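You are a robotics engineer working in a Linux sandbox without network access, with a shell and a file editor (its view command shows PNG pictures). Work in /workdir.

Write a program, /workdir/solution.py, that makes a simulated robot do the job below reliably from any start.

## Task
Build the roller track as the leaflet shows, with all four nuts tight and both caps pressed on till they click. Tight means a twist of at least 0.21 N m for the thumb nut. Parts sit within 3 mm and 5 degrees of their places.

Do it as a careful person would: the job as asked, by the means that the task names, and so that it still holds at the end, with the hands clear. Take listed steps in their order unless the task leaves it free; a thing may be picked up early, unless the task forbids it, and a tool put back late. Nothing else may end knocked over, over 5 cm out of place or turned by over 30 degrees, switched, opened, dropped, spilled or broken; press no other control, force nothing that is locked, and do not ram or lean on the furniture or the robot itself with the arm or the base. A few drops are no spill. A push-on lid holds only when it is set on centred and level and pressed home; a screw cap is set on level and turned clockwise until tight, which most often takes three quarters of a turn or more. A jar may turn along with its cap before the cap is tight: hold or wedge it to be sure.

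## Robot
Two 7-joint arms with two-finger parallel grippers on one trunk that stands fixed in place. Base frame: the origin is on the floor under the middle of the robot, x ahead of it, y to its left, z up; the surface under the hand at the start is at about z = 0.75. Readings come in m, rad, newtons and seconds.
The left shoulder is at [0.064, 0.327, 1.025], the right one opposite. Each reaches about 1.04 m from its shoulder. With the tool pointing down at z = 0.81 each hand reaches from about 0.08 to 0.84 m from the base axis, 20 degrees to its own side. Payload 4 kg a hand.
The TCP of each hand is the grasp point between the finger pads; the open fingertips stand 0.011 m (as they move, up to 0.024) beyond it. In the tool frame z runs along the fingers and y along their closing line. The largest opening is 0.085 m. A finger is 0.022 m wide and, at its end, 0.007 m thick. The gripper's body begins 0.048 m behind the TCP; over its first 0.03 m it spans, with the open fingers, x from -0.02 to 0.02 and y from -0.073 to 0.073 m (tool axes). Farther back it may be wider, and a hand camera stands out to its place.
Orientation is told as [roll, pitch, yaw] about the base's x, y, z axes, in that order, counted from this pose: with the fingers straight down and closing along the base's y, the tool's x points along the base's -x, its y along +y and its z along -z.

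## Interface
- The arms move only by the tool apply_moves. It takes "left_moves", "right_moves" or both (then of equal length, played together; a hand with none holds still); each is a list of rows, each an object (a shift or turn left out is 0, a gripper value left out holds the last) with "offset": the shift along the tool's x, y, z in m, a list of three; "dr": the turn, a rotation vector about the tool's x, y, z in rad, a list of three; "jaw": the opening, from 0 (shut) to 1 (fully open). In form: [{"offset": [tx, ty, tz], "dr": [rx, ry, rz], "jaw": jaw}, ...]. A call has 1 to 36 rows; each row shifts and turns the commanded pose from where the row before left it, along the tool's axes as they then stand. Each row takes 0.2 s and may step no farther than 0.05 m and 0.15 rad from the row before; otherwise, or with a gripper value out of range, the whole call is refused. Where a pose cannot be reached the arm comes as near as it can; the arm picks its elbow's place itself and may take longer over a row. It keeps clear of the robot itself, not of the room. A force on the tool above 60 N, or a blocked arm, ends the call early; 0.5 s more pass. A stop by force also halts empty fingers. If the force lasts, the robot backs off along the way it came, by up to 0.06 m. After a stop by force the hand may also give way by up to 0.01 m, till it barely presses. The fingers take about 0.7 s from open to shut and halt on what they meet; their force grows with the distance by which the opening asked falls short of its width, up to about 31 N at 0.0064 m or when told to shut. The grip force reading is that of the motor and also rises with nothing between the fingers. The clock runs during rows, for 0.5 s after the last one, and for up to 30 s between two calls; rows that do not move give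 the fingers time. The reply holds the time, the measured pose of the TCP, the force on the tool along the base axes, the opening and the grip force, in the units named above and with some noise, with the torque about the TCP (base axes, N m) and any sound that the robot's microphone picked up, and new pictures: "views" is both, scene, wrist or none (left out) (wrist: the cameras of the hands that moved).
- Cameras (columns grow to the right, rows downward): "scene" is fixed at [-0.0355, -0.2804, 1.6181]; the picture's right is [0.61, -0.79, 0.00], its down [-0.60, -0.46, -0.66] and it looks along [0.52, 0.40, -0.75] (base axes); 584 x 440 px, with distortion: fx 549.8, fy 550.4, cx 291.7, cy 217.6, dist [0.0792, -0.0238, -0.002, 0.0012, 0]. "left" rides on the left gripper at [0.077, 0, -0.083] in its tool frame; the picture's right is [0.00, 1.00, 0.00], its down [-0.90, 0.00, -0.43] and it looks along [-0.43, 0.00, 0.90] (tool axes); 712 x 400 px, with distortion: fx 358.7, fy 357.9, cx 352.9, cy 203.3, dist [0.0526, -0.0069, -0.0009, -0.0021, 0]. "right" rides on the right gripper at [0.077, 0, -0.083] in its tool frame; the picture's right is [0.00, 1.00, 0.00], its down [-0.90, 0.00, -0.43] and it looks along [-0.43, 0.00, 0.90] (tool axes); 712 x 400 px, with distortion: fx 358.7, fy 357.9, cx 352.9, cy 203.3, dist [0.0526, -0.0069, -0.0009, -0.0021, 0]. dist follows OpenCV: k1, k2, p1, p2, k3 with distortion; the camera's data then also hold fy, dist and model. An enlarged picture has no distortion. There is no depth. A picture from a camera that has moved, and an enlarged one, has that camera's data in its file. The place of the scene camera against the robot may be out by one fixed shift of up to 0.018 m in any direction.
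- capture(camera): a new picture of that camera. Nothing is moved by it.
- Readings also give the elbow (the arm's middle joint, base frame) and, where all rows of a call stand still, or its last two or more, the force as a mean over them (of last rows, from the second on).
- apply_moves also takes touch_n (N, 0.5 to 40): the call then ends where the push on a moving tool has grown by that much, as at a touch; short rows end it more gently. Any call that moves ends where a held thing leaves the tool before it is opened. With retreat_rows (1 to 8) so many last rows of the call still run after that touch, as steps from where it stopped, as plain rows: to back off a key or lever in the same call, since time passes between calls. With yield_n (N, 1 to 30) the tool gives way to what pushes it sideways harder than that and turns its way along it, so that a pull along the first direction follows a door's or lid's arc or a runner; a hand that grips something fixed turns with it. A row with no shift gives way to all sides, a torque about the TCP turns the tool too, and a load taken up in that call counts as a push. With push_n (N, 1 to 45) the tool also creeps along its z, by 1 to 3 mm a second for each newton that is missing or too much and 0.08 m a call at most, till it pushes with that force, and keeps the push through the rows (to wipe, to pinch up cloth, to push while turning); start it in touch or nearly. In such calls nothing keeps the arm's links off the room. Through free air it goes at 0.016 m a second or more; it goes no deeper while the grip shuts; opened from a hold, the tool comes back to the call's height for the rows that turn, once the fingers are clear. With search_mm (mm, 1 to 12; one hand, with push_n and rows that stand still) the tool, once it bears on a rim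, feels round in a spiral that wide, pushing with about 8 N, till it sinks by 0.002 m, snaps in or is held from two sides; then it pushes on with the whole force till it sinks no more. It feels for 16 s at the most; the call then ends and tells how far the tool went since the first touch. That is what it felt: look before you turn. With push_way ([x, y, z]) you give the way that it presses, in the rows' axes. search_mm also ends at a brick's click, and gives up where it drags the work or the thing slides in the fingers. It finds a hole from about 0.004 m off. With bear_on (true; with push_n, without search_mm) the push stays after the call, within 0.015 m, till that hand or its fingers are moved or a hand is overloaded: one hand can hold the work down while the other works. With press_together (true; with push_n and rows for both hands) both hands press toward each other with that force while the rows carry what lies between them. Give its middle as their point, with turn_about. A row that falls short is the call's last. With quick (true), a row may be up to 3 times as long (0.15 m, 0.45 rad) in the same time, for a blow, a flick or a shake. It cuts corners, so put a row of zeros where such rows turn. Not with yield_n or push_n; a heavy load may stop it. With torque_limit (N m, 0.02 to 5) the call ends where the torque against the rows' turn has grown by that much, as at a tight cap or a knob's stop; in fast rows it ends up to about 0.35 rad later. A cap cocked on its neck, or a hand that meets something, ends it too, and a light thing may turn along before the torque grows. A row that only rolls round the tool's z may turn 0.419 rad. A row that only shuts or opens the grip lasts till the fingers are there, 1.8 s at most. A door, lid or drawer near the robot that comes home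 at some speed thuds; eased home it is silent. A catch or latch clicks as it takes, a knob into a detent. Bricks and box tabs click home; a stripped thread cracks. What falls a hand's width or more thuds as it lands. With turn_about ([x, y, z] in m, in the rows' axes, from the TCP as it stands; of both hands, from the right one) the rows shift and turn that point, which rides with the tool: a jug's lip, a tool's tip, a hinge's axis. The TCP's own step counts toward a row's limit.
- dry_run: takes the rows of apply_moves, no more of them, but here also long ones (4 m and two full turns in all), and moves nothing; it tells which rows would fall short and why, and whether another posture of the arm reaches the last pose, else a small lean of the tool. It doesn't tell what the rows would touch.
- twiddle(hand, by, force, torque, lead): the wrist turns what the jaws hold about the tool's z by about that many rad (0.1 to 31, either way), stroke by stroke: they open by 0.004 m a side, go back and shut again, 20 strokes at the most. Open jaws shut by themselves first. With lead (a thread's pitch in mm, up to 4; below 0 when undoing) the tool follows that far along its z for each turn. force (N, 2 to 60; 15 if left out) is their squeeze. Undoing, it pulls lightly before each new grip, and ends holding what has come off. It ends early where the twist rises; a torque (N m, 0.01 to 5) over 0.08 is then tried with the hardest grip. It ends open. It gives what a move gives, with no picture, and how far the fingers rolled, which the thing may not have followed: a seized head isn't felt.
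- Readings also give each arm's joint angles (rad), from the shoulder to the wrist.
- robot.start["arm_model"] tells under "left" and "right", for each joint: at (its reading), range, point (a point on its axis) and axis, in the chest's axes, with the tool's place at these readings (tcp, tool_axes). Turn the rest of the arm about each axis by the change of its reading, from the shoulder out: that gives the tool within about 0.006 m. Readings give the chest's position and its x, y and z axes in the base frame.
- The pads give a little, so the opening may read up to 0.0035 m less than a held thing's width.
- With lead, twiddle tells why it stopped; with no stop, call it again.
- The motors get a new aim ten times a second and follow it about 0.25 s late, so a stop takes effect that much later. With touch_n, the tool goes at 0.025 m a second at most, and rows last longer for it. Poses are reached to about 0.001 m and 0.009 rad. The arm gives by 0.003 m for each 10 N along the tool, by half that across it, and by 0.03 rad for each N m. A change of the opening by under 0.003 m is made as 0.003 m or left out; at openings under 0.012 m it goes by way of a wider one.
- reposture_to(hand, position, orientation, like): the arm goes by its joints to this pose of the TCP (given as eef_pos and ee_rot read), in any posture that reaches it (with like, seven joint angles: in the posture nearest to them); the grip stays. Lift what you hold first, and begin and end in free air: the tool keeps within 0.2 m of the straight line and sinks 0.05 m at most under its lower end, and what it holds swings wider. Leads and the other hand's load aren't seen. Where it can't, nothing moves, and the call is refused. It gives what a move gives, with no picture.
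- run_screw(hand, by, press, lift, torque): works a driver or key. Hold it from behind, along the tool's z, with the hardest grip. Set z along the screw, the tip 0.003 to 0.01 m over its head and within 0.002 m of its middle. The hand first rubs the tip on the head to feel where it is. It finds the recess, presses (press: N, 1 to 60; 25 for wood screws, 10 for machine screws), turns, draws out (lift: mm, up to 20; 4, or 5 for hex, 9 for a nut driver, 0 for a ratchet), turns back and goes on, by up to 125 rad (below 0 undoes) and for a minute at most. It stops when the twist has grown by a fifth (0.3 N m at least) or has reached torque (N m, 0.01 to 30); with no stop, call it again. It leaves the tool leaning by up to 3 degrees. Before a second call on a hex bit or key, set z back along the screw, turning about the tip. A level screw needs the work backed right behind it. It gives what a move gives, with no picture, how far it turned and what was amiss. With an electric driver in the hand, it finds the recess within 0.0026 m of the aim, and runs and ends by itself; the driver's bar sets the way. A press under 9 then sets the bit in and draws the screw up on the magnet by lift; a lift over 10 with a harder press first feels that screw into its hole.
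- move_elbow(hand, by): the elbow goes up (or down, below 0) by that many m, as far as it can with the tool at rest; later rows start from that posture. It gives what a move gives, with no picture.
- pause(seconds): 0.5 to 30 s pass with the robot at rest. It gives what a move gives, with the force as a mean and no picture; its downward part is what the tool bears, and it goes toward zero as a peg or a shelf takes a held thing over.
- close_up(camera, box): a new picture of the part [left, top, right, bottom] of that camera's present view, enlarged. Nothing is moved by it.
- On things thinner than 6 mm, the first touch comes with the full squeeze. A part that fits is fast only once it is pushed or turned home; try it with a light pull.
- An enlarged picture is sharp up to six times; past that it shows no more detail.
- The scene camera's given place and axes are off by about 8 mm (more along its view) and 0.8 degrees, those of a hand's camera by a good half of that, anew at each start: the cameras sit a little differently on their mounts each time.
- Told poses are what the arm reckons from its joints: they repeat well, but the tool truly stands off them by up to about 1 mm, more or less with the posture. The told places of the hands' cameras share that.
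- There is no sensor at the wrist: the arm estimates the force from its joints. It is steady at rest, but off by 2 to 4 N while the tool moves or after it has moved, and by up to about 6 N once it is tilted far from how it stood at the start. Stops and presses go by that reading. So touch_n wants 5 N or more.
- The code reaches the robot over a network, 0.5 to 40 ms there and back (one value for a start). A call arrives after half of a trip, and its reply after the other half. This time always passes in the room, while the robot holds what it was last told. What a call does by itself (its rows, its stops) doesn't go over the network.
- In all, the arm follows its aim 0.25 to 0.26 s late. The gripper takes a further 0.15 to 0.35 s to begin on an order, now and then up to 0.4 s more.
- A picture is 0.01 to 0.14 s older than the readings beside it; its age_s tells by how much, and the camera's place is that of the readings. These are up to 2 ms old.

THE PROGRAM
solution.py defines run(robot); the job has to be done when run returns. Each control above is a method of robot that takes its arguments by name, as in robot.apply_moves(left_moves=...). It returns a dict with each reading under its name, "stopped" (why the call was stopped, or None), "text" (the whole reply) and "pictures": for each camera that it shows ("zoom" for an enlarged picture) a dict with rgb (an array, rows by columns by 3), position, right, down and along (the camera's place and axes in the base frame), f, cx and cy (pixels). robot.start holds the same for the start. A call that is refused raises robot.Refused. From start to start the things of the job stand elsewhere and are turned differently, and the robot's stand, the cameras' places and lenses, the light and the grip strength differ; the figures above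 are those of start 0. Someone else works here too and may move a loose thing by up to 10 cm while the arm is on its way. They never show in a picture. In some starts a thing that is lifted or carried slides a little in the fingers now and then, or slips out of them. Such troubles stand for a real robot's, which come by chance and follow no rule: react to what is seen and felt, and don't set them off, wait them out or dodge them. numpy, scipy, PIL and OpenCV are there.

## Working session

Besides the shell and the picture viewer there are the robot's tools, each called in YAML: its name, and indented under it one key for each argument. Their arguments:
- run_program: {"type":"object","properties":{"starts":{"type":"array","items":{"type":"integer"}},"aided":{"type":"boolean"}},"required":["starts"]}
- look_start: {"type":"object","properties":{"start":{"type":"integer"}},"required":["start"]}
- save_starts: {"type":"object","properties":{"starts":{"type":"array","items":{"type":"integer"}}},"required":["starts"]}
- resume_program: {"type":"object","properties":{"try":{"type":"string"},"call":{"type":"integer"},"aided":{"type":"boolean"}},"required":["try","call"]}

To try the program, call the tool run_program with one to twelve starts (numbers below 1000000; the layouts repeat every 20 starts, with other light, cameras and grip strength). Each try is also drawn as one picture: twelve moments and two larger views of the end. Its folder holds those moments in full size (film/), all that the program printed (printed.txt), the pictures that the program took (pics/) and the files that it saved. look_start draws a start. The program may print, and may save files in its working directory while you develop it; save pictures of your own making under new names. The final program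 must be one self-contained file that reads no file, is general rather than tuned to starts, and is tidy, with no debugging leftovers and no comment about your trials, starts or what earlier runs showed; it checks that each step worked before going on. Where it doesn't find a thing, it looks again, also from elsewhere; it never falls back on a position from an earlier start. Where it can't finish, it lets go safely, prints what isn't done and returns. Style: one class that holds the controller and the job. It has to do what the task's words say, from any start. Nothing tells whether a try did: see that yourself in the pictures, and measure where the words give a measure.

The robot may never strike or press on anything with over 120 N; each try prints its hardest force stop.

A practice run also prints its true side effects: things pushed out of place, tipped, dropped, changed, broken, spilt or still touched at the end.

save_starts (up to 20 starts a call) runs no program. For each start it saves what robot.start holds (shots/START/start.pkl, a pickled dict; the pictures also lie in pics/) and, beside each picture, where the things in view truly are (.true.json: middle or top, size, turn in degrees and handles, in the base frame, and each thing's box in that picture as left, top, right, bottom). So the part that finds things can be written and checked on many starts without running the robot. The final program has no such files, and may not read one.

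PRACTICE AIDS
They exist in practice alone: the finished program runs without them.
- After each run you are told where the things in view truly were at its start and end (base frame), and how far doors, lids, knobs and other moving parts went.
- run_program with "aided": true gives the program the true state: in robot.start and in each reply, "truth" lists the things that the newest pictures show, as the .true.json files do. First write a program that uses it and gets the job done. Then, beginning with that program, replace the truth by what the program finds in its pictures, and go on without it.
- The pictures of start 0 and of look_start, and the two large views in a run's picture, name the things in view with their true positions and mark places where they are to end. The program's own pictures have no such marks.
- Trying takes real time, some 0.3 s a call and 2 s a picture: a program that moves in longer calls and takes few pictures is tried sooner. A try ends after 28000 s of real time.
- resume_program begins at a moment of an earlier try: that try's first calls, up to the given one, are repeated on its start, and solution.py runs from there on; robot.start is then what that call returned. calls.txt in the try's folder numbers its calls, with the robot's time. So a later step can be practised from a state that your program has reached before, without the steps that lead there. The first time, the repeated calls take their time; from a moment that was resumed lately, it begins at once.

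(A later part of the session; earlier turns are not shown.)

```bash
cd /workdir; awk '{t=substr($2,2)+0; if(t>=1470&&t<=1690) print}' runs/024_start139/trace.txt | grep -v 'review\|repos\| 1\.0[0-9]*\] \[\|  1\.0[0-9]* *\]' | sed 's/  */ /g; s/q \[[^]]*\]//; s/array//g' | cut -c1-200 | head -60
```

```text
#447 t1470 apply r [ 0.6915 -0.2 0.7874] [ 0. 0. -0.96] F [0.3, -1.9, 1.2] Mz -0.02 w 0.0156  
#448 t1471 apply r [ 0.692 -0.1997 0.8077] [ 0. 0. -0.96] F [-0.1, -1.9, -0.6] Mz -0.11 w 0.0156  
#449 t1475 apply r [ 0.5277 -0.0762 0.9033] [ 0. 0. -2.6] F [0.2, -1.5, 0.3] Mz -0.08 w 0.0156  
#450 t1475 apply r [ 0.5284 -0.0745 0.8778] [-0. 0. -2.61] F [0.3, -1.6, 1.0] Mz -0.27 w 0.0156  
#451 t1475 inhand sup [0.8 0.8 0.81 0.81 0.62 0.63 0.26] [-0.1 -0.3 -0.6] [1. 1. 0.] cap [ 0.5281 -0.0744 0.8587] z[ 0. -0. 1.] x[-0.86 -0.509] 
#452 t1475 track sup 0.00 [0. 0. 0.] yaw 11.4 
#453 t1478 apply r [ 0.5293 -0.0754 0.8586] [ 0. 0.01 -2.61] F [-0.3, -1.3, 1.9] Mz -0.09 w 0.0156  stopped in row 7 (right hand): the force on the tool changed by as much as was asked; the commanded 
#454 t1485 apply r [ 0.5304 -0.0749 0.8586] [ 0. -0.01 -2.61] F [0.1, -1.8, 1.1] Mz 0.16 w 0.0156  the right tool went since the first touch: [0.0013, 0.0004, 0.0002] | stopped in row 8 (right hand): 
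#455 t1486 apply r [ 0.5303 -0.075 0.8586] [ 0. -0.01 -2.61] F [0.0, -1.8, 0.7] Mz 0.17 w 0.0401  
#456 t1487 apply r [ 0.5311 -0.0747 0.8833] [ 0. -0.01 -2.61] F [0.0, -2.3, -0.6] Mz -0.2 w 0.0401  
#457 t1488 apply r [ 0.5308 -0.0742 0.933 ] [ 0. -0.01 -2.61] F [0.8, -0.8, 0.7] Mz -0.13 w 0.06  
#458 t1488 track sup 0.71 [ 0.1 -0.1 0. ] yaw 11.6 
#459 t1488 confirm True sup 0.86 [ 1. -0.1 0.1] cap [ 0.5292 -0.0753 0.8395] z[ 0. -0. 1.] x[1. 0.012] 
#459 t1488 plan cap {} 0.2s None
#459 t1488 plan cap {} 0.2s None
#459 t1488 plan cap {'final': False, 'slant': 0, 'onward': [0]} 0.2s None
#459 t1488 plan cap {'final': False, 'slant': 0, 'onward': [0]} 0.2s None
#459 t1488 plan cap {'final': False, 'slant': 0, 'onward': [0]} 0.2s None
#459 t1488 plan cap {'final': False} 0.3s None
#459 t1488 plan cap {'final': False} 0.3s None
#459 t1488 plan cap {'final': False} 0.3s ('right', 5.16, 'pick', ([-120., -35., 20.]), 'place', ([ 90., -50., 0.]), 'grip', ([-1.2, 0. , 26.6]), 0.011)
#459 t1488 plan cap {'final': False} 0.6s ('left', 4.78, 'pick', ([ 90., -50., 0.]), 'place', ([ -0., -0., -40.]), 'grip', ([-1.2, 0. , 26.6]), 0.011)
#459 t1488 plan cap {'final': False} 0.5s ('right', 5.18, 'pick', ([-60., -35., -20.]), 'place', ([ 90., -50., 0.]), 'grip', ([-1.2, -0. , 26.6]), 0.011)
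#459 t1488 plan cap {'final': False} 0.7s ('left', 5.82, 'pick', ([-30., -15., -26.]), 'place', ([-180., -0., -60.]), 'grip', ([-3.5, -0. , 25.5]), 0.011)
#459 t1488 plan cap {'final': False} 0.3s ('left', 4.8, 'pick', ([ 0., 0., -40.]), 'place', ([-180., -0., -50.]), 'grip', ([-1.2, -0. , 26.6]), 0.011)
#459 t1488 plan cap {'final': False} 0.4s None
#459 t1488 plan cap {'final': False} 0.4s ('right', 6.61, 'pick', ([ 60., 35., -20.]), 'place', ([ 90., -50., 0.]), 'grip', ([-1.2, -0. , 26.6]), 0.011)
#459 t1488 plan cap {'final': False} 0.4s ('right', 7.19, 'pick', ([90., 40., -0.]), 'place', ([ 90., -50., 0.]), 'grip', ([-1.2, -0. , 26.6]), 0.011)
#459 t1488 plan cap {'final': False} 0.4s ('right', 6.61, 'pick', ([120., 35., 20.]), 'place', ([ 90., -50., 0.]), 'grip', ([-1.2, 0. , 26.6]), 0.011)
#459 t1488 plan cap {'final': False} 0.4s None
#459 t1488 plan cap {'final': False, 'slant': 0, 'onward': [inf, inf, np.float64(5.161198327055403), np.float64(4.783644504986834), np.float64(5.181389797050798), np.float64(5.821958631715168), np.flo
#460 t1500 apply r [ 0.5976 -0.3304 0.9133] [0. 1.05 1.36] F [-1.0, 0.0, -2.2] Mz 0.13 w 0.046  
#461 t1502 apply r [ 0.5962 -0.3311 0.8354] [0. 1.05 1.37] F [-0.3, -0.6, -0.6] Mz 0.08 w 0.046  
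#462 t1502 identify sup 0.77 [0.56 0.61 0.74 0.86] cap [ 0.5924 -0.3482 0.761 ] z[-0. -0. -1.] x[0.601 0.8 ] 
#462 t1502 plan cap {} 0.2s None
#462 t1502 plan cap {'final': False, 'slant': 0, 'onward': [0]} 0.2s None
#462 t1502 plan cap {'final': False, 'slant': 0, 'onward': [0]} 0.2s None
#462 t1502 plan cap {'final': False, 'slant': 0, 'onward': [0]} 0.2s None
#462 t1502 plan cap {'final': False} 0.3s None
#462 t1502 plan cap {'final': False} 0.2s None
#462 t1502 plan cap {'final': False} 0.3s ('right', 5.41, 'pick', ([-120., -35., 20.]), 'place', ([ 90., -50., 0.]), 'grip', ([-1.2, 0. , 26.6]), 0.011)
#462 t1502 plan cap {'final': False} 0.3s ('left', 4.78, 'pick', ([ 90., -50., 0.]), 'place', ([ -0., -0., -40.]), 'grip', ([-1.2, 0. , 26.6]), 0.011)
#462 t1502 plan cap {'final': False} 0.4s ('right', 5.33, 'pick', ([120., -43., -25.]), 'place', ([-120., -35., 20.]), 'grip', ([-1.2, 0. , 26.6]), 0.011)
#462 t1502 plan cap {'final': False} 0.5s ('left', 5.82, 'pick', ([-30., -15., -26.]), 'place', ([-180., -0., -60.]), 'grip', ([-3.5, -0. , 25.5]), 0.011)
#462 t1502 plan cap {'final': False} 0.2s ('left', 4.8, 'pick', ([ 0., 0., -40.]), 'place', ([-180., -0., -50.]), 'grip', ([-1.2, -0. , 26.6]), 0.011)
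#462 t1502 plan cap {'final': False} 0.3s None
#462 t1502 plan cap {'final': False} 0.3s ('right', 6.71, 'pick', ([ 60., 35., -20.]), 'place', ([ 90., -50., 0.]), 'grip', ([-1.2, -0. , 26.6]), 0.011)
#462 t1502 plan cap {'final': False} 0.3s ('right', 7.27, 'pick', ([90., 40., -0.]), 'place', ([ 90., -50., 0.]), 'grip', ([-1.2, -0. , 26.6]), 0.011)
#462 t1502 plan cap {'final': False} 0.3s ('right', 6.71, 'pick', ([120., 35., 20.]), 'place', ([ 90., -50., 0.]), 'grip', ([-1.2, 0. , 26.6]), 0.011)
#462 t1502 plan cap {'final': False} 0.3s None
#462 t1502 plan cap {'final': False, 'slant': 0, 'onward': [inf, inf, np.float64(5.405330002050121), np.float64(4.783644504986834), np.float64(5.328234259863852), np.float64(5.821958631715168), np.flo
#463 t1508 apply r [ 0.6004 -0.33 0.8368] [-0. 1.04 1.18] F [-2.1, -1.5, -2.1] Mz 0.22 w 0.0268  
#464 t1510 apply r [ 0.5994 -0.3293 0.7959] [0. 1.05 1.19] F [-0.2, -1.6, -1.0] Mz 0.2 w 0.0268  
#465 t1512 apply r [ 0.6003 -0.3286 0.7774] [0. 1.04 1.19] F [-1.1, -1.2, -1.7] Mz 0.29 w 0.0268  
#466 t1513 apply r [ 0.6 -0.3291 0.7773] [0.01 1.04 1.19] F [-1.2, -1.3, -1.5] Mz 0.2 w 0.0  
#466 t1513 TROUBLE the fingers did not close on the cap as they should
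#467 t1515 pause r [ 0.6 -0.329 0.7774] [0. 1.04 1.19] F [-1.2, -1.3, -1.5] Mz 0.21 w 0.0  
#468 t1516 apply r [ 0.5999 -0.329 0.7774] [0. 1.04 1.19] F [-1.3, -1.3, -1.5] Mz 0.21 w 0.0108  
#469 t1517 apply r [ 0.5999 -0.3283 0.8023] [0.01 1.04 1.19] F [-1.2, -1.6, -1.5] Mz 0.13 w 0.0108  
#470 t1518 apply r [ 0.6 -0.3292 0.8525] [0.01 1.04 1.19] F [-0.9, -0.6, -1.9] Mz 0.28 w 0.0604  
```

```bash
cd /workdir; ls; ls src dev; wc -l src/*.py; cat build.sh; cat src/a_geometry.py
```

```text
build.sh
dev
pics
runs
shots
solution.py
src
start0
dev:
base.py
calls.sh
cam.py
colors.py
core.py
drops.py
e1.py
e2.py
e3.py
e4.py
e5.py
ev.sh
ev_fn.sh
exp_aim.py
geo.py
inject.py
mont.py
off.py
only_survey.py
ortho.py
ov.py
rails.py
sub.py
t_aside.py
t_cal.py
t_plan.py
trk.py
vt.py
wrap.py

src:
a_geometry.py
b0_head.py
b_vision.py
c_motion.py
d_world.py
e_plan.py
f_job.py
  293 src/a_geometry.py
   24 src/b0_head.py
  168 src/b_vision.py
  133 src/c_motion.py
  228 src/d_world.py
  196 src/e_plan.py
  311 src/f_job.py
 1353 total
#!/bin/bash
# usage: build.sh [extra dev files]  -> solution.py
cd /workdir; cat src/a_geometry.py src/b0_head.py src/b_vision.py src/c_motion.py src/d_world.py src/e_plan.py src/f_job.py "$@" > solution.py; python3 -c "import ast;ast.parse(open('solution.py').read())"; wc -l solution.py
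"""Builds the roller track: six rollers, two guide rails, four thumb nuts, the end stop and two caps.

Each part is found in the hand cameras' pictures by fitting the outline of its known shape, is gripped in a way that
suits both where it lies and where it belongs, is measured again in the fingers, and is looked at once it is in place.
Poses are 4 x 4 matrices; lengths are in metres and angles in radians.
"""
import re
from itertools import product
from types import SimpleNamespace as Record

import cv2
import numpy as np
from numpy.linalg import inv, norm
from scipy.linalg import block_diag
from scipy.spatial.transform import Rotation

X, Y, UP = np.eye(3)
QUARTER = np.pi / 2
SIDE = {'left': 1, 'right': -1}
FINGERS_DOWN = np.diag([-1.0, 1.0, -1.0, 1.0])
FULL_OPENING = 0.085
TABLE = 0.75                 # about; the true height is measured
CELL = 0.003                 # of the top views
FINE = CELL / 3              # of the height map
HEADROOM = 0.066             # between the TCP and the highest thing, on the way from place to place
HOVER = 0.06                 # how far above a grip the hand takes its last look
PITCH = 0.001                # of the studs' thread
GLANCING = 0.27              # sine of the angle under which a face mirrors the wood instead of showing its paint
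PATIENCE = 12                # setbacks in a row, with nothing gained, after which the job is given up
TIGHT = 0.4                  # N m; well over the 0.21 asked for, as the wrist's estimate is rough
ELBOW_UP = [-1.0, 0.4, -0.5, 1.6, 0.2, 1.3, 1.8]    # joint angles that a parked arm keeps near
# From where a hand looks over the table: how far ahead, how far to its own side, and how far turned to that side.
LOOKOUTS = [(0.44, 0.32, 1.57), (0.62, 0.32, 1.57), (0.62, 0.26, 0.6), (0.54, 0.16, 1.57), (0.54, -0.02, 1.57),
            (0.42, 0.08, 0.2)]


# ---------------------------------------------------------------- poses

def unit(vectors):
    return vectors / (norm(vectors, axis=-1, keepdims=True) + 1e-12)


def dot(a, b):
    return np.sum(a * b, axis=-1)


def ramp(value, zero, one):
    return np.clip((value - zero) / (one - zero), 0, 1)


def pose(at=(0, 0, 0), turn=(0, 0, 0)):
    """The pose with this position and this rotation vector."""
    result = np.eye(4)
    result[:3, :3], result[:3, 3] = Rotation.from_rotvec(np.array(turn, float)).as_matrix(), at
    return result


def turn_of(poses):
    return Rotation.from_matrix(poses[..., :3, :3]).as_rotvec()


def placed(where, points):
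    return points @ where[:3, :3].T + where[:3, 3]


def nudged(where, shift=(0, 0, 0), turn=(0, 0, 0)):
    """A pose shifted, and turned about its own origin, in the base's axes."""
    return pose(where[:3, 3] + shift, turn) @ pose(-where[:3, 3]) @ where


def raised(where, height):
    return pose(height * UP) @ where


def tool_pose(at, yaw, lean=(0, 0, 0)):
    """Fingers down, turned about the vertical and then leant by a level rotation vector."""
    return pose(at, lean) @ pose(turn=yaw * UP) @ FINGERS_DOWN


def righting(axis):
    """The rotation vector that takes the vertical to this direction."""
    about = np.cross(UP, axis)
    return unit(about) * np.arctan2(norm(about), axis[2])


def yaw_and_lean(tool, near):
    """The inverse of tool_pose, with the yaw taken within half a turn of `near`."""
    lean = righting(-tool[:3, 2])
    level = pose(turn=-lean) @ tool @ FINGERS_DOWN
    return near + (np.arctan2(level[1, 0], level[0, 0]) - near + np.pi) % (2 * np.pi) - np.pi, lean


def spins(count, axis=UP):
    return np.array([pose(turn=axis * 2 * np.pi * k / count) for k in range(count)])


# ---------------------------------------------------------------- shapes

def ring(radius, z, x=0.0, y=0.0, count=32):
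    angle = np.arange(count) * 2 * np.pi / count
    return np.column_stack([x + radius * np.cos(angle), y + radius * np.sin(angle), np.full(count, z)])


def along_edges(starts, ends, lefts, rights, spacing):
    """Points along edges, each with the edge's direction and the normals of the faces to its left and right."""
    rows = []
    for start, end, left, right in zip(*np.broadcast_arrays(starts, ends, lefts, rights)):
        count = max(1, round(norm(end - start) / spacing))
        rows += [[start + (end - start) * (k + 0.5) / count, unit(end - start), left, right] for k in range(count)]
    return np.array(rows)


def piece(low, high, paint=None, spacing=0.004):
    """A convex solid between two rings of corners. Its outline is looked for where it has a paint."""
    next_low, next_high = np.roll(low, -1, 0), np.roll(high, -1, 0)
    sides = unit(np.cross(next_low - low, high - low))
    normals = np.vstack([sides, -UP, UP])
    faces = np.column_stack([normals, dot(normals, np.vstack([low, low[0], high[0]]))])
    edges = paint and np.vstack([along_edges(low, high, np.roll(sides, 1, 0), sides, spacing),
                                 along_edges(high, next_high, UP, sides, spacing),
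                                 along_edges(low, next_low, sides, -UP, spacing)])
    return Record(faces=faces, corners=np.vstack([low, high]), paint=paint, edges=edges)


def block(x, y, z, *looks, **more):
    (x0, x1), (y0, y1) = sorted(x), sorted(y)
    return piece(*[np.array([[x0, y0, h], [x1, y0, h], [x1, y1, h], [x0, y1, h]]) for h in z], *looks, **more)


def rod(radius, z, *looks, x=0.0, y=0.0, count=32, **more):
    return piece(*[ring(radius, h, x, y, count) for h in z], *looks, **more)


def rim(radius, z, x=0.0):
    """A circle on a part's upper (z above 0) or lower side that shows as a step in brightness."""
    corners = ring(radius / np.cos(np.pi / 16), z, x, count=16)
    return Record(paint='rim', edges=along_edges(corners, np.roll(corners, -1, 0), np.sign(z) * UP, 0 * UP, 1))


def band(radius, z):
    """A circle round a part's girth, beyond which it is darker toward its end."""
    corners = ring(radius, z)[::-1 if z > 0 else 1]
    ends = np.roll(corners, -1, 0)
    return Record(paint='band', edges=along_edges(corners, ends, unit((corners + ends) * [1, 1, 0]), 0 * UP, 1))


def faces_at(where, solid):
    normals = solid.faces[:, :3] @ where[:3, :3].T
    return np.column_stack([normals, solid.faces[:, 3] + normals @ where[:3, 3]])


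def span(faces, origins, ways, margin=0.0):
    """At which t the lines origin + t * way enter and leave a convex solid; they miss it if entry comes last."""
    speed = ways @ faces[:, :3].T
    speed = np.where(abs(speed) < 1e-9, 1e-9, speed)
    t = (faces[:, 3] + margin - origins @ faces[:, :3].T) / speed
    return np.where(speed < 0, t, -np.inf).max(-1), np.where(speed > 0, t, np.inf).min(-1)


def tip_length(opening):
    """How far the fingertips stand beyond the TCP: they swing on an arc."""
    return np.sqrt(0.057 ** 2 - (opening / 2 - 0.006) ** 2) - 0.033


def finger_blocks(opening):
    half, tip = opening / 2, tip_length(opening)
    return [block((-wide, wide), (side * (half + inner), side * min(half + outer, 0.075)), (tip - back, tip - front))
            for side in (-1, 1) for wide, inner, outer, front, back in
            ((0.011, 0, 0.008, 0, 0.038), (0.011, 0.004, 0.014, 0.012, 0.05),
             (0.016, 0.004, 0.03, 0.044, 0.064), (0.02, 0.004, 0.042, 0.062, 0.08))]


def filling(blocks, spacing):
    """Points that fill upright blocks."""
    grids = [np.meshgrid(*[np.linspace(low, high, int((high - low) / spacing) + 2)
                           for low, high in zip(each.corners.min(0), each.corners.max(0))]) for each in blocks]
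    return np.vstack([np.stack(grid, -1).reshape(-1, 3) for grid in grids])


HAND_BODY = filling([block((-0.024, 0.024), (-0.077, 0.077), (-0.08, -0.045)),
                     block((-0.046, 0.046), (-0.05, 0.05), (-0.2, -0.08)),
                     block((0.03, 0.102), (-0.05, 0.05), (-0.125, -0.066))], 0.01)


# ---------------------------------------------------------------- the kit

def make_kind(name, pieces, rims=(), rests=((0, 0, 0),), round_=False, reversible=False, paint=None,
              home=None, **more):
    """A kind of part. `rests` are the ways it can lie, the right way first; `twins` turn it into itself."""
    twins = spins(24) if round_ else spins(2)
    if reversible:
        twins = np.vstack([twins, twins @ pose(turn=np.pi * Y)])
    outline = {}
    for each in [*pieces, *rims]:
        if each.paint:
            outline.setdefault(each.paint, []).append(each.edges)
    corners = np.vstack([each.corners for each in pieces])
    rests = [pose(turn=turn) for turn in rests]
    return Record(name=name, pieces=pieces, outline={paint: np.vstack(edges) for paint, edges in outline.items()},
                  paint=paint or pieces[0].paint, corners=corners, twins=twins, round=round_, home=home,
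                  rests=[raised(rest, -placed(rest, corners)[:, 2].min()) for rest in rests], **more)


STUDS = [(x, y) for y in (-0.085, 0.115) for x in (-0.085, 0.085)]
PEGS = [(x, -0.153) for x in (-0.045, 0.045)]

# The frame's origin is on the surface under its middle; x runs across it and y along it, away from the pegs.
FRAME = make_kind(
    'frame',
    [block((side * 0.076, side * 0.097), (-0.165, 0.165), (0.004, 0.04), 'blue', spacing=0.005) for side in (-1, 1)]
    + [block((-0.096, 0.096), (-0.165, -0.141), (0.004, 0.04), 'blue'),
       block((-0.096, 0.096), (0.145, 0.165), (0.003, 0.016), 'blue')]
    + [rod(0.003, (0.04, 0.066), x=x, y=y, count=8) for x, y in STUDS]
    + [rod(0.004, (0.04, 0.079), x=x, y=y, count=8) for x, y in PEGS],
    plan_size=(0.194, 0.33))
SHADE = block((-0.078, 0.078), (-0.036, 0.036), (0, 0.03))

# `widths` are gripped across the part's y (and z), in its middle or `shifts` to one side; the fingertips reach `bite`
# past `waist`, at least `least_bite`; `entry` is how far above its seat the part first meets the frame.
ROLLER = make_kind(
    'roller', [rod(0.012, (-0.068, 0.068)), rod(0.0125, (-0.074, -0.068), 'black'),
               rod(0.0125, (0.068, 0.074), 'black'), rod(0.004, (-0.092, 0.092), count=8)],
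    [band(0.0125, z) for z in (-0.068, 0.068)],
    rests=[QUARTER * Y], round_=True, reversible=True, paint='steel', plan_size=(0.136, 0.022),
    widths=[0.025], shifts=[], waist=0.0, bite=0.011, least_bite=0.005, entry=0.011,
    seats=[pose((0, -0.11 + 0.05 * k, 0.034), QUARTER * Y) for k in range(6)])
RAIL = make_kind(
    'guide rail', [block((-0.145, 0.145), (-0.0095, 0.0095), (-0.007, 0.007), 'yellow', spacing=0.005)],
    [rim(0.0036, z, x) for z in (-0.007, 0.007) for x in (-0.1, 0.1)],
    rests=[(0, 0, 0), QUARTER * X], reversible=True, plan_size=(0.29, 0.022),
    widths=[0.019], shifts=[], waist=0.0, bite=0.0045, least_bite=-0.003, entry=0.026,
    seats=[pose((x, 0.015, 0.047), QUARTER * UP) for x in (-0.085, 0.085)])
NUT = make_kind(
    'thumb nut', [rod(0.0139, (-0.002, 0.008), 'black'), rod(0.007, (-0.008, -0.001), 'black', count=16)],
    [rim(0.0032, 0.008), rim(0.0032, -0.008)],
    rests=[(0, 0, 0), QUARTER * Y, np.pi * Y, 0.71 * Y], round_=True, home=0.062, plan_size=(0.029, 0.029),
    widths=[0.028], shifts=[0.005], waist=0.003, bite=0.007, least_bite=-0.002, entry=0.006,
    seats=[pose((x, y, 0.068)) for x, y in STUDS])
STOP = make_kind(
    'end stop', [block((-0.068, 0.068), (-0.01, 0.01), (-0.015, 0.015), 'red')],
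    [rim(0.0047, z, x) for z in (-0.015, 0.015) for x in (-0.045, 0.045)],
    rests=[(0, 0, 0), QUARTER * Y, QUARTER * X], reversible=True, plan_size=(0.138, 0.03),
    widths=[0.02, 0.03], shifts=[0.025, 0.045], waist=0.0, bite=0.006, least_bite=-0.006, entry=0.039,
    seats=[pose((0, -0.153, 0.055))])
CAP = make_kind(
    'cap', [rod(0.008, (-0.008, 0.005), 'steel'), piece(ring(0.008, 0.005), ring(0.005, 0.008), 'steel')],
    [rim(0.005, 0.008), rim(0.008, 0.005), rim(0.008, -0.008), rim(0.0043, -0.008)],
    rests=[(0, 0, 0), QUARTER * Y, np.pi * Y], round_=True, home=0.078, plan_size=(0.018, 0.018),
    widths=[0.016], shifts=[0.005], waist=0.0, bite=0.004, least_bite=-0.003, entry=0.006,
    seats=[pose((x, y, 0.081)) for x, y in PEGS])
LEAFLET_ORDER = [ROLLER, RAIL, NUT, STOP, CAP]
ORDER_OF = {kind.name: step for step, kind in enumerate(LEAFLET_ORDER)}


# ---------------------------------------------------------------- pictures

def likeness(rgb, paint):
    """How much each colour looks like a paint, from 0 to 1. Colours are scaled so that bare wood is (1.1, 1, 0.8)."""
    red, green, blue = np.moveaxis(np.log(rgb + 0.06), -1, 0)
    cool, light = blue - red, rgb[..., 1]
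    neutral = ramp(cool, -0.27, 0.02) * ramp(cool, 0.6, 0.4)
    if paint == 'blue':
        return 0.6 * ramp(cool, -0.28, 0.1) + 0.4 * ramp(cool, 0.2, 0.6)
    if paint == 'yellow':
        return ramp(cool, -0.5, -0.9) * ramp(green - red, -0.65, -0.45)
    if paint == 'red':
        return ramp(green - red, -0.35, -0.7)
    if paint == 'black':
        return ramp(light, 1.45, 0.6) * ramp(cool, -0.3, -0.05) * ramp(cool, 0.65, 0.45)
    if paint == 'steel':
        return neutral * ramp(light, 0.3, 1.2)
    return red + green + blue


def project(view, camera, points):
    """The pixels at which points show, and their depths."""
    local = (points - camera[:3, 3]) @ camera[:3, :3]
    depth = np.maximum(local[..., 2], 1e-3)
    x, y = local[..., 0] / depth, local[..., 1] / depth
    k1, k2, p1, p2 = view.lens[:4]
    square = np.minimum(x * x + y * y, 2.5)
    swell = 1 + k1 * square + k2 * square ** 2
    bent = np.stack([x * swell + 2 * p1 * x * y + p2 * (square + 2 * x * x),
                     y * swell + p1 * (square + 2 * y * y) + 2 * p2 * x * y], -1)
    return (bent * view.focal + view.middle).astype(np.float32), depth


def inside(view, pixels, margin=3):
    return np.all((pixels > margin) & (pixels < np.array(view.rgb.shape[1::-1]) - 1 - margin), axis=-1)


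def sample(picture, pixels):
    return cv2.remap(picture, pixels, None, cv2.INTER_LINEAR, borderMode=cv2.BORDER_REPLICATE)
```

```bash
cd /workdir; cat src/f_job.py
```

```text
    # ------------------------------------------------------------ handling parts

    def approach(self, part, seat=None, limit=np.inf):
        """Brings a hand over a loose part, and looks and plans again until the plan fits what it sees.

        The plan takes the part to a seat if one is given and that costs less than `limit`, otherwise to a free spot.
        """
        for looks in range(5):
            plan = seat is not None and self.plan(part, [self.frame.pose @ seat])
            if not plan or plan.cost > limit:
                plan = self.plan_aside(part) or plan or self.plan_drag(part)
            error = inv(self.tool(plan.hand)) @ plan.over
            if looks and plan.hand not in self.parked and norm(error[:3, 3]) < 0.012 and norm(turn_of(error)) < 0.3:
                return plan
            self.travel(plan.hand, plan.over, jaw=plan.width + 0.03)
            part.views = part.views[-3:] + [self.look(plan.hand, part)]
            spot, needed = part.pose[:3, 3], 0.25 if self.doubts(part) else 0.45
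            if self.identify(part).scores[-1] < needed:
                self.misses.append(spot)
                raise RuntimeError(f'the {part.kind.name} is not where it was')
        raise RuntimeError(f'the {part.kind.name} looks different each time')

    @staticmethod
    def backed_off(tool, distance):
        """A tool pose drawn upward in the plane of the finger pads."""
        return nudged(tool, distance * unit(UP - tool[2, 1] * tool[:3, 1]))

    def holds(self, plan):
        return abs(self.opening(plan.hand) - plan.width + 0.0005) < 0.003

    def close_on(self, plan):
        """Lowers the fingers round a part, as far as they will go, and closes them on it."""
        hand, name = plan.hand, plan.part.kind.name
        self.glide(hand, plan.over, jaw=plan.width + plan.room)
        self.glide(hand, self.backed_off(plan.tool, 0.02), step=0.005, touch_n=15)
        if self.move(hand, plan.tool, step=0.005, touch_n=7):
            if norm((self.tool(hand) - plan.tool)[:3, 3]) > max(plan.spare, 0.003):
                tips = Record(pieces=finger_blocks(self.opening(hand))[::4])    # something is just under one of them
                below = self.tool(hand) @ pose(0.038 * UP)
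                self.snags.append(Record(kind=tips, pose=below, spot=plan.part.pose[:3, 3]))
                raise RuntimeError(f'the fingers met something above the {name}')
            self.move(hand, self.backed_off(self.tool(hand), 0.002))
        self.set_jaws(hand, 0)
        if not self.holds(plan):
            raise RuntimeError(f'the fingers did not close on the {name} as they should')

    def pick_up(self, plan):
        self.close_on(plan)
        tool = self.tool(plan.hand)
        plan.grip[:3, 3] += (inv(tool) @ plan.tool)[:3, 3] * [1, 0, 1]
        plan.grip = nudged(plan.grip, turn=turn_of(inv(tool) @ plan.tool) * Y)
        self.held = plan
        self.parts = [part for part in self.parts if part is not plan.part]
        self.glide(plan.hand, self.backed_off(tool, 0.02), step=0.005, touch_n=12)

    def measure_in_hand(self):
        """Finds where the held part is now: it may have slid in the fingers."""
        plan = self.held
        tool, part = self.tool(plan.hand), plan.part
        if not self.holds(plan):
            raise RuntimeError(f'the {part.kind.name} has slipped')
        part.pose = tool @ plan.grip
        view = self.look(plan.hand, part)

        def fit(along, down, swing, slide=(0, 0, 0)):
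            if part.kind is ROLLER:    # the one end that shows tells next to nothing of its height and tilt
                down, swing = 0.0005, 1e-5
            return self.fit(part.kind, part.pose, [view], [along, 0.0007, down, 0.01, swing, 0.005], 0.0035,
                            axes=tool[:3, :3], slide=tool[:3, :3] @ slide)

        kept = fit(0.0008, 0.002, 0.01)
        slid = max((fit(0.004, 0.007, 0.12, (x, 0, z)) for x in (-0.005, 0, 0.005) for z in (0, 0.006)),
                   key=lambda each: each.evidence)
        best = slid if slid.evidence > kept.evidence + 8 else kept
        if max(slid.support, kept.support) < 0.4:
            raise RuntimeError(f'the {part.kind.name} does not sit in the fingers as it should')
        plan.grip = inv(tool) @ best.pose

    def withdraw(self, hand, room=0.011):
        """Opens the fingers by `room`, and draws the hand up."""
        self.set_jaws(hand, self.opening(hand) + room)
        self.move(hand, self.within_reach(hand, self.backed_off(self.tool(hand), 0.025)), step=0.013)
        self.move(hand, self.within_reach(hand, raised(self.tool(hand), 0.05)), jaw=0.06)

    def let_go(self, room):
        plan, self.held = self.held, None
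        plan.part.pose, plan.part.views = self.tool(plan.hand) @ plan.grip, []
        self.parts.append(plan.part)
        self.withdraw(plan.hand, room)

    def lay_down(self, where):
        """Sets the held part down at a pose on the table, feeling for the surface."""
        hand = self.held.hand
        target = where @ inv(self.held.grip)
        self.travel(hand, raised(target, 0.02))
        self.move(hand, raised(target, -0.012), step=0.003, touch_n=6)
        self.let_go(self.held.room)

    def drag(self, plan):
        """Slides a part along under the closed fingertips."""
        hand, part = plan.hand, plan.part
        self.glide(hand, plan.over, jaw=0)
        self.move(hand, raised(plan.tool, -0.004), step=0.005, touch_n=7)
        if (self.tool(hand) - plan.tool)[2, 3] > 0.005:
            raise RuntimeError(f'the fingers met something above the {part.kind.name}')
        self.move(hand, nudged(self.tool(hand), (plan.goal - part.pose)[:3, 3]), step=0.002, push_n=8)
        self.move(hand, raised(self.tool(hand), 0.02), step=0.01)
        self.withdraw(hand)
        part.pose = plan.goal

    def set_aside(self, plan):
        """Moves a part to a free spot, and looks how it lies there."""
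        if plan.grip is None:
            self.drag(plan)
        else:
            self.pick_up(plan)
            self.lay_down(plan.goal)
        plan.part.views = [self.look(plan.hand, plan.part)]
        self.identify(plan.part)

    def insert(self, seat):
        """Lowers the held part into its seat, after measuring both it and the frame from just above."""
        plan = self.held
        hand, kind = plan.hand, plan.part.kind
        twin = min(kind.twins, key=lambda each: norm(self.frame.pose @ seat @ each - plan.goal))

        def aim(height):
            return raised(self.frame.pose @ seat @ twin @ inv(plan.grip), height)

        def gap():
            return (self.tool(hand) - aim(0))[2, 3]

        for height in (0.06 if kind is ROLLER else 0.012, 0.06, 0.012):    # from higher up, more of the frame shows
            self.travel(hand, self.within_reach(hand, aim(kind.entry + height)))
            self.measure_in_hand()
            self.track_frame(self.look(hand))
            self.move(hand, aim(kind.entry + 0.005), aim(-0.004), step=0.004, touch_n=7)
            caught = kind is ROLLER
            if not caught and (kind.home or gap() > 0.0025) and self.holds(plan):
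                caught = 'two sides' in self.push(hand, 8, search_mm=2.5)
            if -0.0045 < gap() < (0.7 * min(kind.entry, 0.0105) if caught else 0.0025) and self.holds(plan):
                plan.part.seat, self.put_in[kind.name, *seat[:2, 3]] = seat, plan.part
                return self.let_go(0.011 if kind is ROLLER else 0.024)
        raise RuntimeError(f'the {kind.name} does not go into its seat')

    def shows_in(self, seat, part, hand):
        """Whether a close look shows a part in a seat."""
        self.track_frame(self.look(hand))
        part.views = [self.look(hand, part)]
        return self.sits(part, seat)

    # ------------------------------------------------------------ the steps of the job

    def fit_part(self, kind, seat):
        """Fetches the loose part of a kind that is nearest to the work, turns it over if need be, and seats it."""
        loose = sorted(self.loose(kind), key=lambda each: norm((each.pose - self.frame.pose)[:2, 3]))
        if not loose:
            raise RuntimeError(f'no loose {kind.name} is in sight')
        ready = (each for each in loose if self.plan(each, [self.frame.pose @ seat]))
        part = next(ready, loose[self.surveys % len(loose)])
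        for limit in (3, np.inf, np.inf, np.inf):
            plan = self.approach(part, seat, limit)
            if plan.final:
                self.pick_up(plan)
                self.insert(seat)
                if not self.shows_in(seat, part, plan.hand):
                    raise RuntimeError(f'the {kind.name} is not in its seat')
                return
            self.set_aside(plan)
        raise RuntimeError(f'the {kind.name} could not be turned the right way up')

    def upright_grip(self, point):
        """The hand and the upright tool pose that reach a point most easily."""
        tools = np.array([tool_pose(point, yaw) for yaw in np.arange(24) * np.pi / 12])
        return self.easiest(tools, {hand: self.strain(hand, tools, 0.02) + 0.3 * tools[:, 0, 0]
                                    + 0.1 * (hand in self.parked) for hand in SIDE})[:2]

    def draw_nearer(self):
        """Slides the work toward the robot by its near rail if a stud is out of reach, after clearing the way."""
        way = -self.frame.pose[:3, 0] * np.sign(self.frame.pose[0, 0])

        def spare_reach(shift):
            tools = [tool_pose((self.frame.pose @ seat)[:3, 3] + shift * way + 0.045 * UP, 0) for seat in NUT.seats]
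            stretch = max(min(norm(self.posture(hand, tool).way) for hand in SIDE) for tool in tools)
            return self.upper_arm + self.forearm - stretch

        def in_the_way(part):
            corners = placed(part.pose, part.kind.corners) - self.frame.pose[:3, 3]
            across, ahead = corners @ np.cross(way, UP), corners @ way - FRAME.plan_size[0] / 2
            return across.min() < 0.18 and across.max() > -0.18 and ahead.mean() > 0 and ahead.min() < distance + 0.04

        if spare_reach(0) > 0.013:
            return
        distance = next((each for each in np.arange(0, 0.14, 0.005) if spare_reach(each) > 0.035), 0.14)
        if any(map(in_the_way, self.parts)):
            self.survey()    # for the room that the rollers have left
        for part in list(self.parts) * 3:
            if in_the_way(part):
                self.set_aside(self.approach(part))
        rail = min(self.seated(RAIL), key=lambda part: part.pose[0, 3], default=None)
        plan = rail and self.plan(rail, [rail.pose])
        if plan:
            hand = plan.hand
            self.travel(hand, plan.over, jaw=plan.width + 0.03)
            self.close_on(plan)
            start = self.tool(hand)
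            goal = nudged(start, (distance + 0.007) * way)
            self.move(hand, goal, step=0.006)
            self.move_frame(nudged(self.frame.pose, (self.tool(hand) - start)[:3, 3] * [1, 1, 0]))
            self.move(hand, nudged(self.tool(hand), (self.tool(hand) - goal)[:3, 3]))    # takes the strain off the arm
            self.withdraw(hand, 0.03)
            self.survey()

    def twist(self, nut, hand, by):
        """Turns a nut with the fingers, by so much at the most, and tells whether it stopped at the torque."""
        down = PITCH * np.clip(nut.turned / (2 * np.pi), 0, 4)
        grip = (self.frame.pose @ nut.seat)[:3, 3] + (tip_length(0.028) - 0.005 - down) * UP
        self.move(hand, tool_pose(grip, yaw_and_lean(self.tool(hand), 0)[0]), step=0.005, touch_n=7)
        text = self.call('twiddle', hand=hand, by=by, lead=np.sign(by) * 1000 * PITCH, torque=TIGHT)['text']
        nut.turned += np.sign(by) * abs(float(re.search(r'rolled: *(\S+)', text)[1]))
        return 'rose to the torque' in text

    def screw_down(self, nut):
        """Turns a nut that sits on its stud down until it is tight; one that binds early is backed off again."""
        hand, tool = self.upright_grip(nut.pose[:3, 3] + 0.02 * UP)
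        self.travel(hand, raised(tool, 0.03), jaw=0.045)
        self.track_frame(self.look(hand))
        tight = any(self.twist(nut, hand, 20) for _ in range(6))
        self.withdraw(hand, 0.02)
        home = pose((*nut.seat[:2, 3], NUT.home))
        low = self.shows_in(home, nut, hand)
        if not tight or not (low or nut.turned > 25):
            if not low:
                self.travel(hand, raised(tool, 0.03), jaw=0.045)
                self.twist(nut, hand, -min(nut.turned + 2, 20))
                nut.turned = 0.0
            raise RuntimeError('a thumb nut did not run down its stud')
        nut.seat, nut.home = home, True

    def press_home(self, cap):
        """Presses a cap that sits on its peg with the closed fingertips until it clicks."""
        hand, tool = self.upright_grip(cap.pose[:3, 3] + (0.011 + tip_length(0)) * UP)
        self.travel(hand, raised(tool, 0.02), jaw=0)
        self.glide(hand, tool, step=0.01)
        clicked = any('snap' in self.push(hand, force) for force in (20, 30, 40, 45))
        self.move(hand, raised(self.tool(hand), 0.01))
        self.withdraw(hand)
        home = pose((*cap.seat[:2, 3], CAP.home))
        if not clicked and not self.shows_in(raised(home, -0.002), cap, hand):
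            raise RuntimeError('a cap did not click')
        cap.seat, cap.home = home, True

    def open_seats(self, kind):
        """The seats of a kind that are still empty, those nearer to the robot first."""
        taken = [part.seat for part in self.seated(kind)]
        seats = [seat for seat in kind.seats if all(norm((seat - each)[:2, 3]) > 0.01 for each in taken)]
        return sorted(seats, key=lambda seat: round((self.frame.pose @ seat)[0, 3], 1))

    def build(self):
        """Does, in the leaflet's order, whatever is not yet done."""
        for kind in LEAFLET_ORDER:
            while self.open_seats(kind):
                if (kind is RAIL or kind is NUT) and self.seated(RAIL):
                    self.draw_nearer()
                self.fit_part(kind, self.open_seats(kind)[0])
            for part in self.seated(kind):
                if kind.home and not part.home:
                    fasten = self.screw_down if kind is NUT else self.press_home
                    fasten(part)

    def put_back(self):
        """Lays what a hand still holds down where it came from."""
        self.call('pause', seconds=1)
        if self.held and self.opening(self.held.hand) > 0.008:
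            self.lay_down(self.held.start)

    def attempt(self, step, *arguments):
        """Takes a step and tells whether it worked."""
        try:
            step(*arguments)
        except (RuntimeError, ValueError, self.robot.Refused) as trouble:
            self.report(trouble)
            return False
        return True

    def report(self, trouble):
        print(f'At {self.state["time"]:.0f} s: {trouble}.')

    def run(self):
        """Works until the job is done or has stopped getting any further, and leaves the hands clear."""
        furthest, setbacks = 0, 0
        while not (self.attempt(self.survey) and self.attempt(self.build)):
            self.attempt(self.put_back)
            self.held = None
            for hand in SIDE.keys() - self.parked:
                self.attempt(self.withdraw, hand)
            progress = sum(1 + part.home for part in self.seated())
            furthest, setbacks = max(furthest, progress), 1 if progress > furthest else setbacks + 1
            if setbacks == PATIENCE:
                break
        for hand in SIDE:
            self.attempt(self.park, hand)
        for kind in LEAFLET_ORDER:
            missing = len(kind.seats) - sum(part.home or not kind.home for part in self.seated(kind))
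            if missing:
                print(f'Not done: {missing} of {len(kind.seats)} {kind.name}s.')


def run(robot):
    RollerTrack(robot).run()
```

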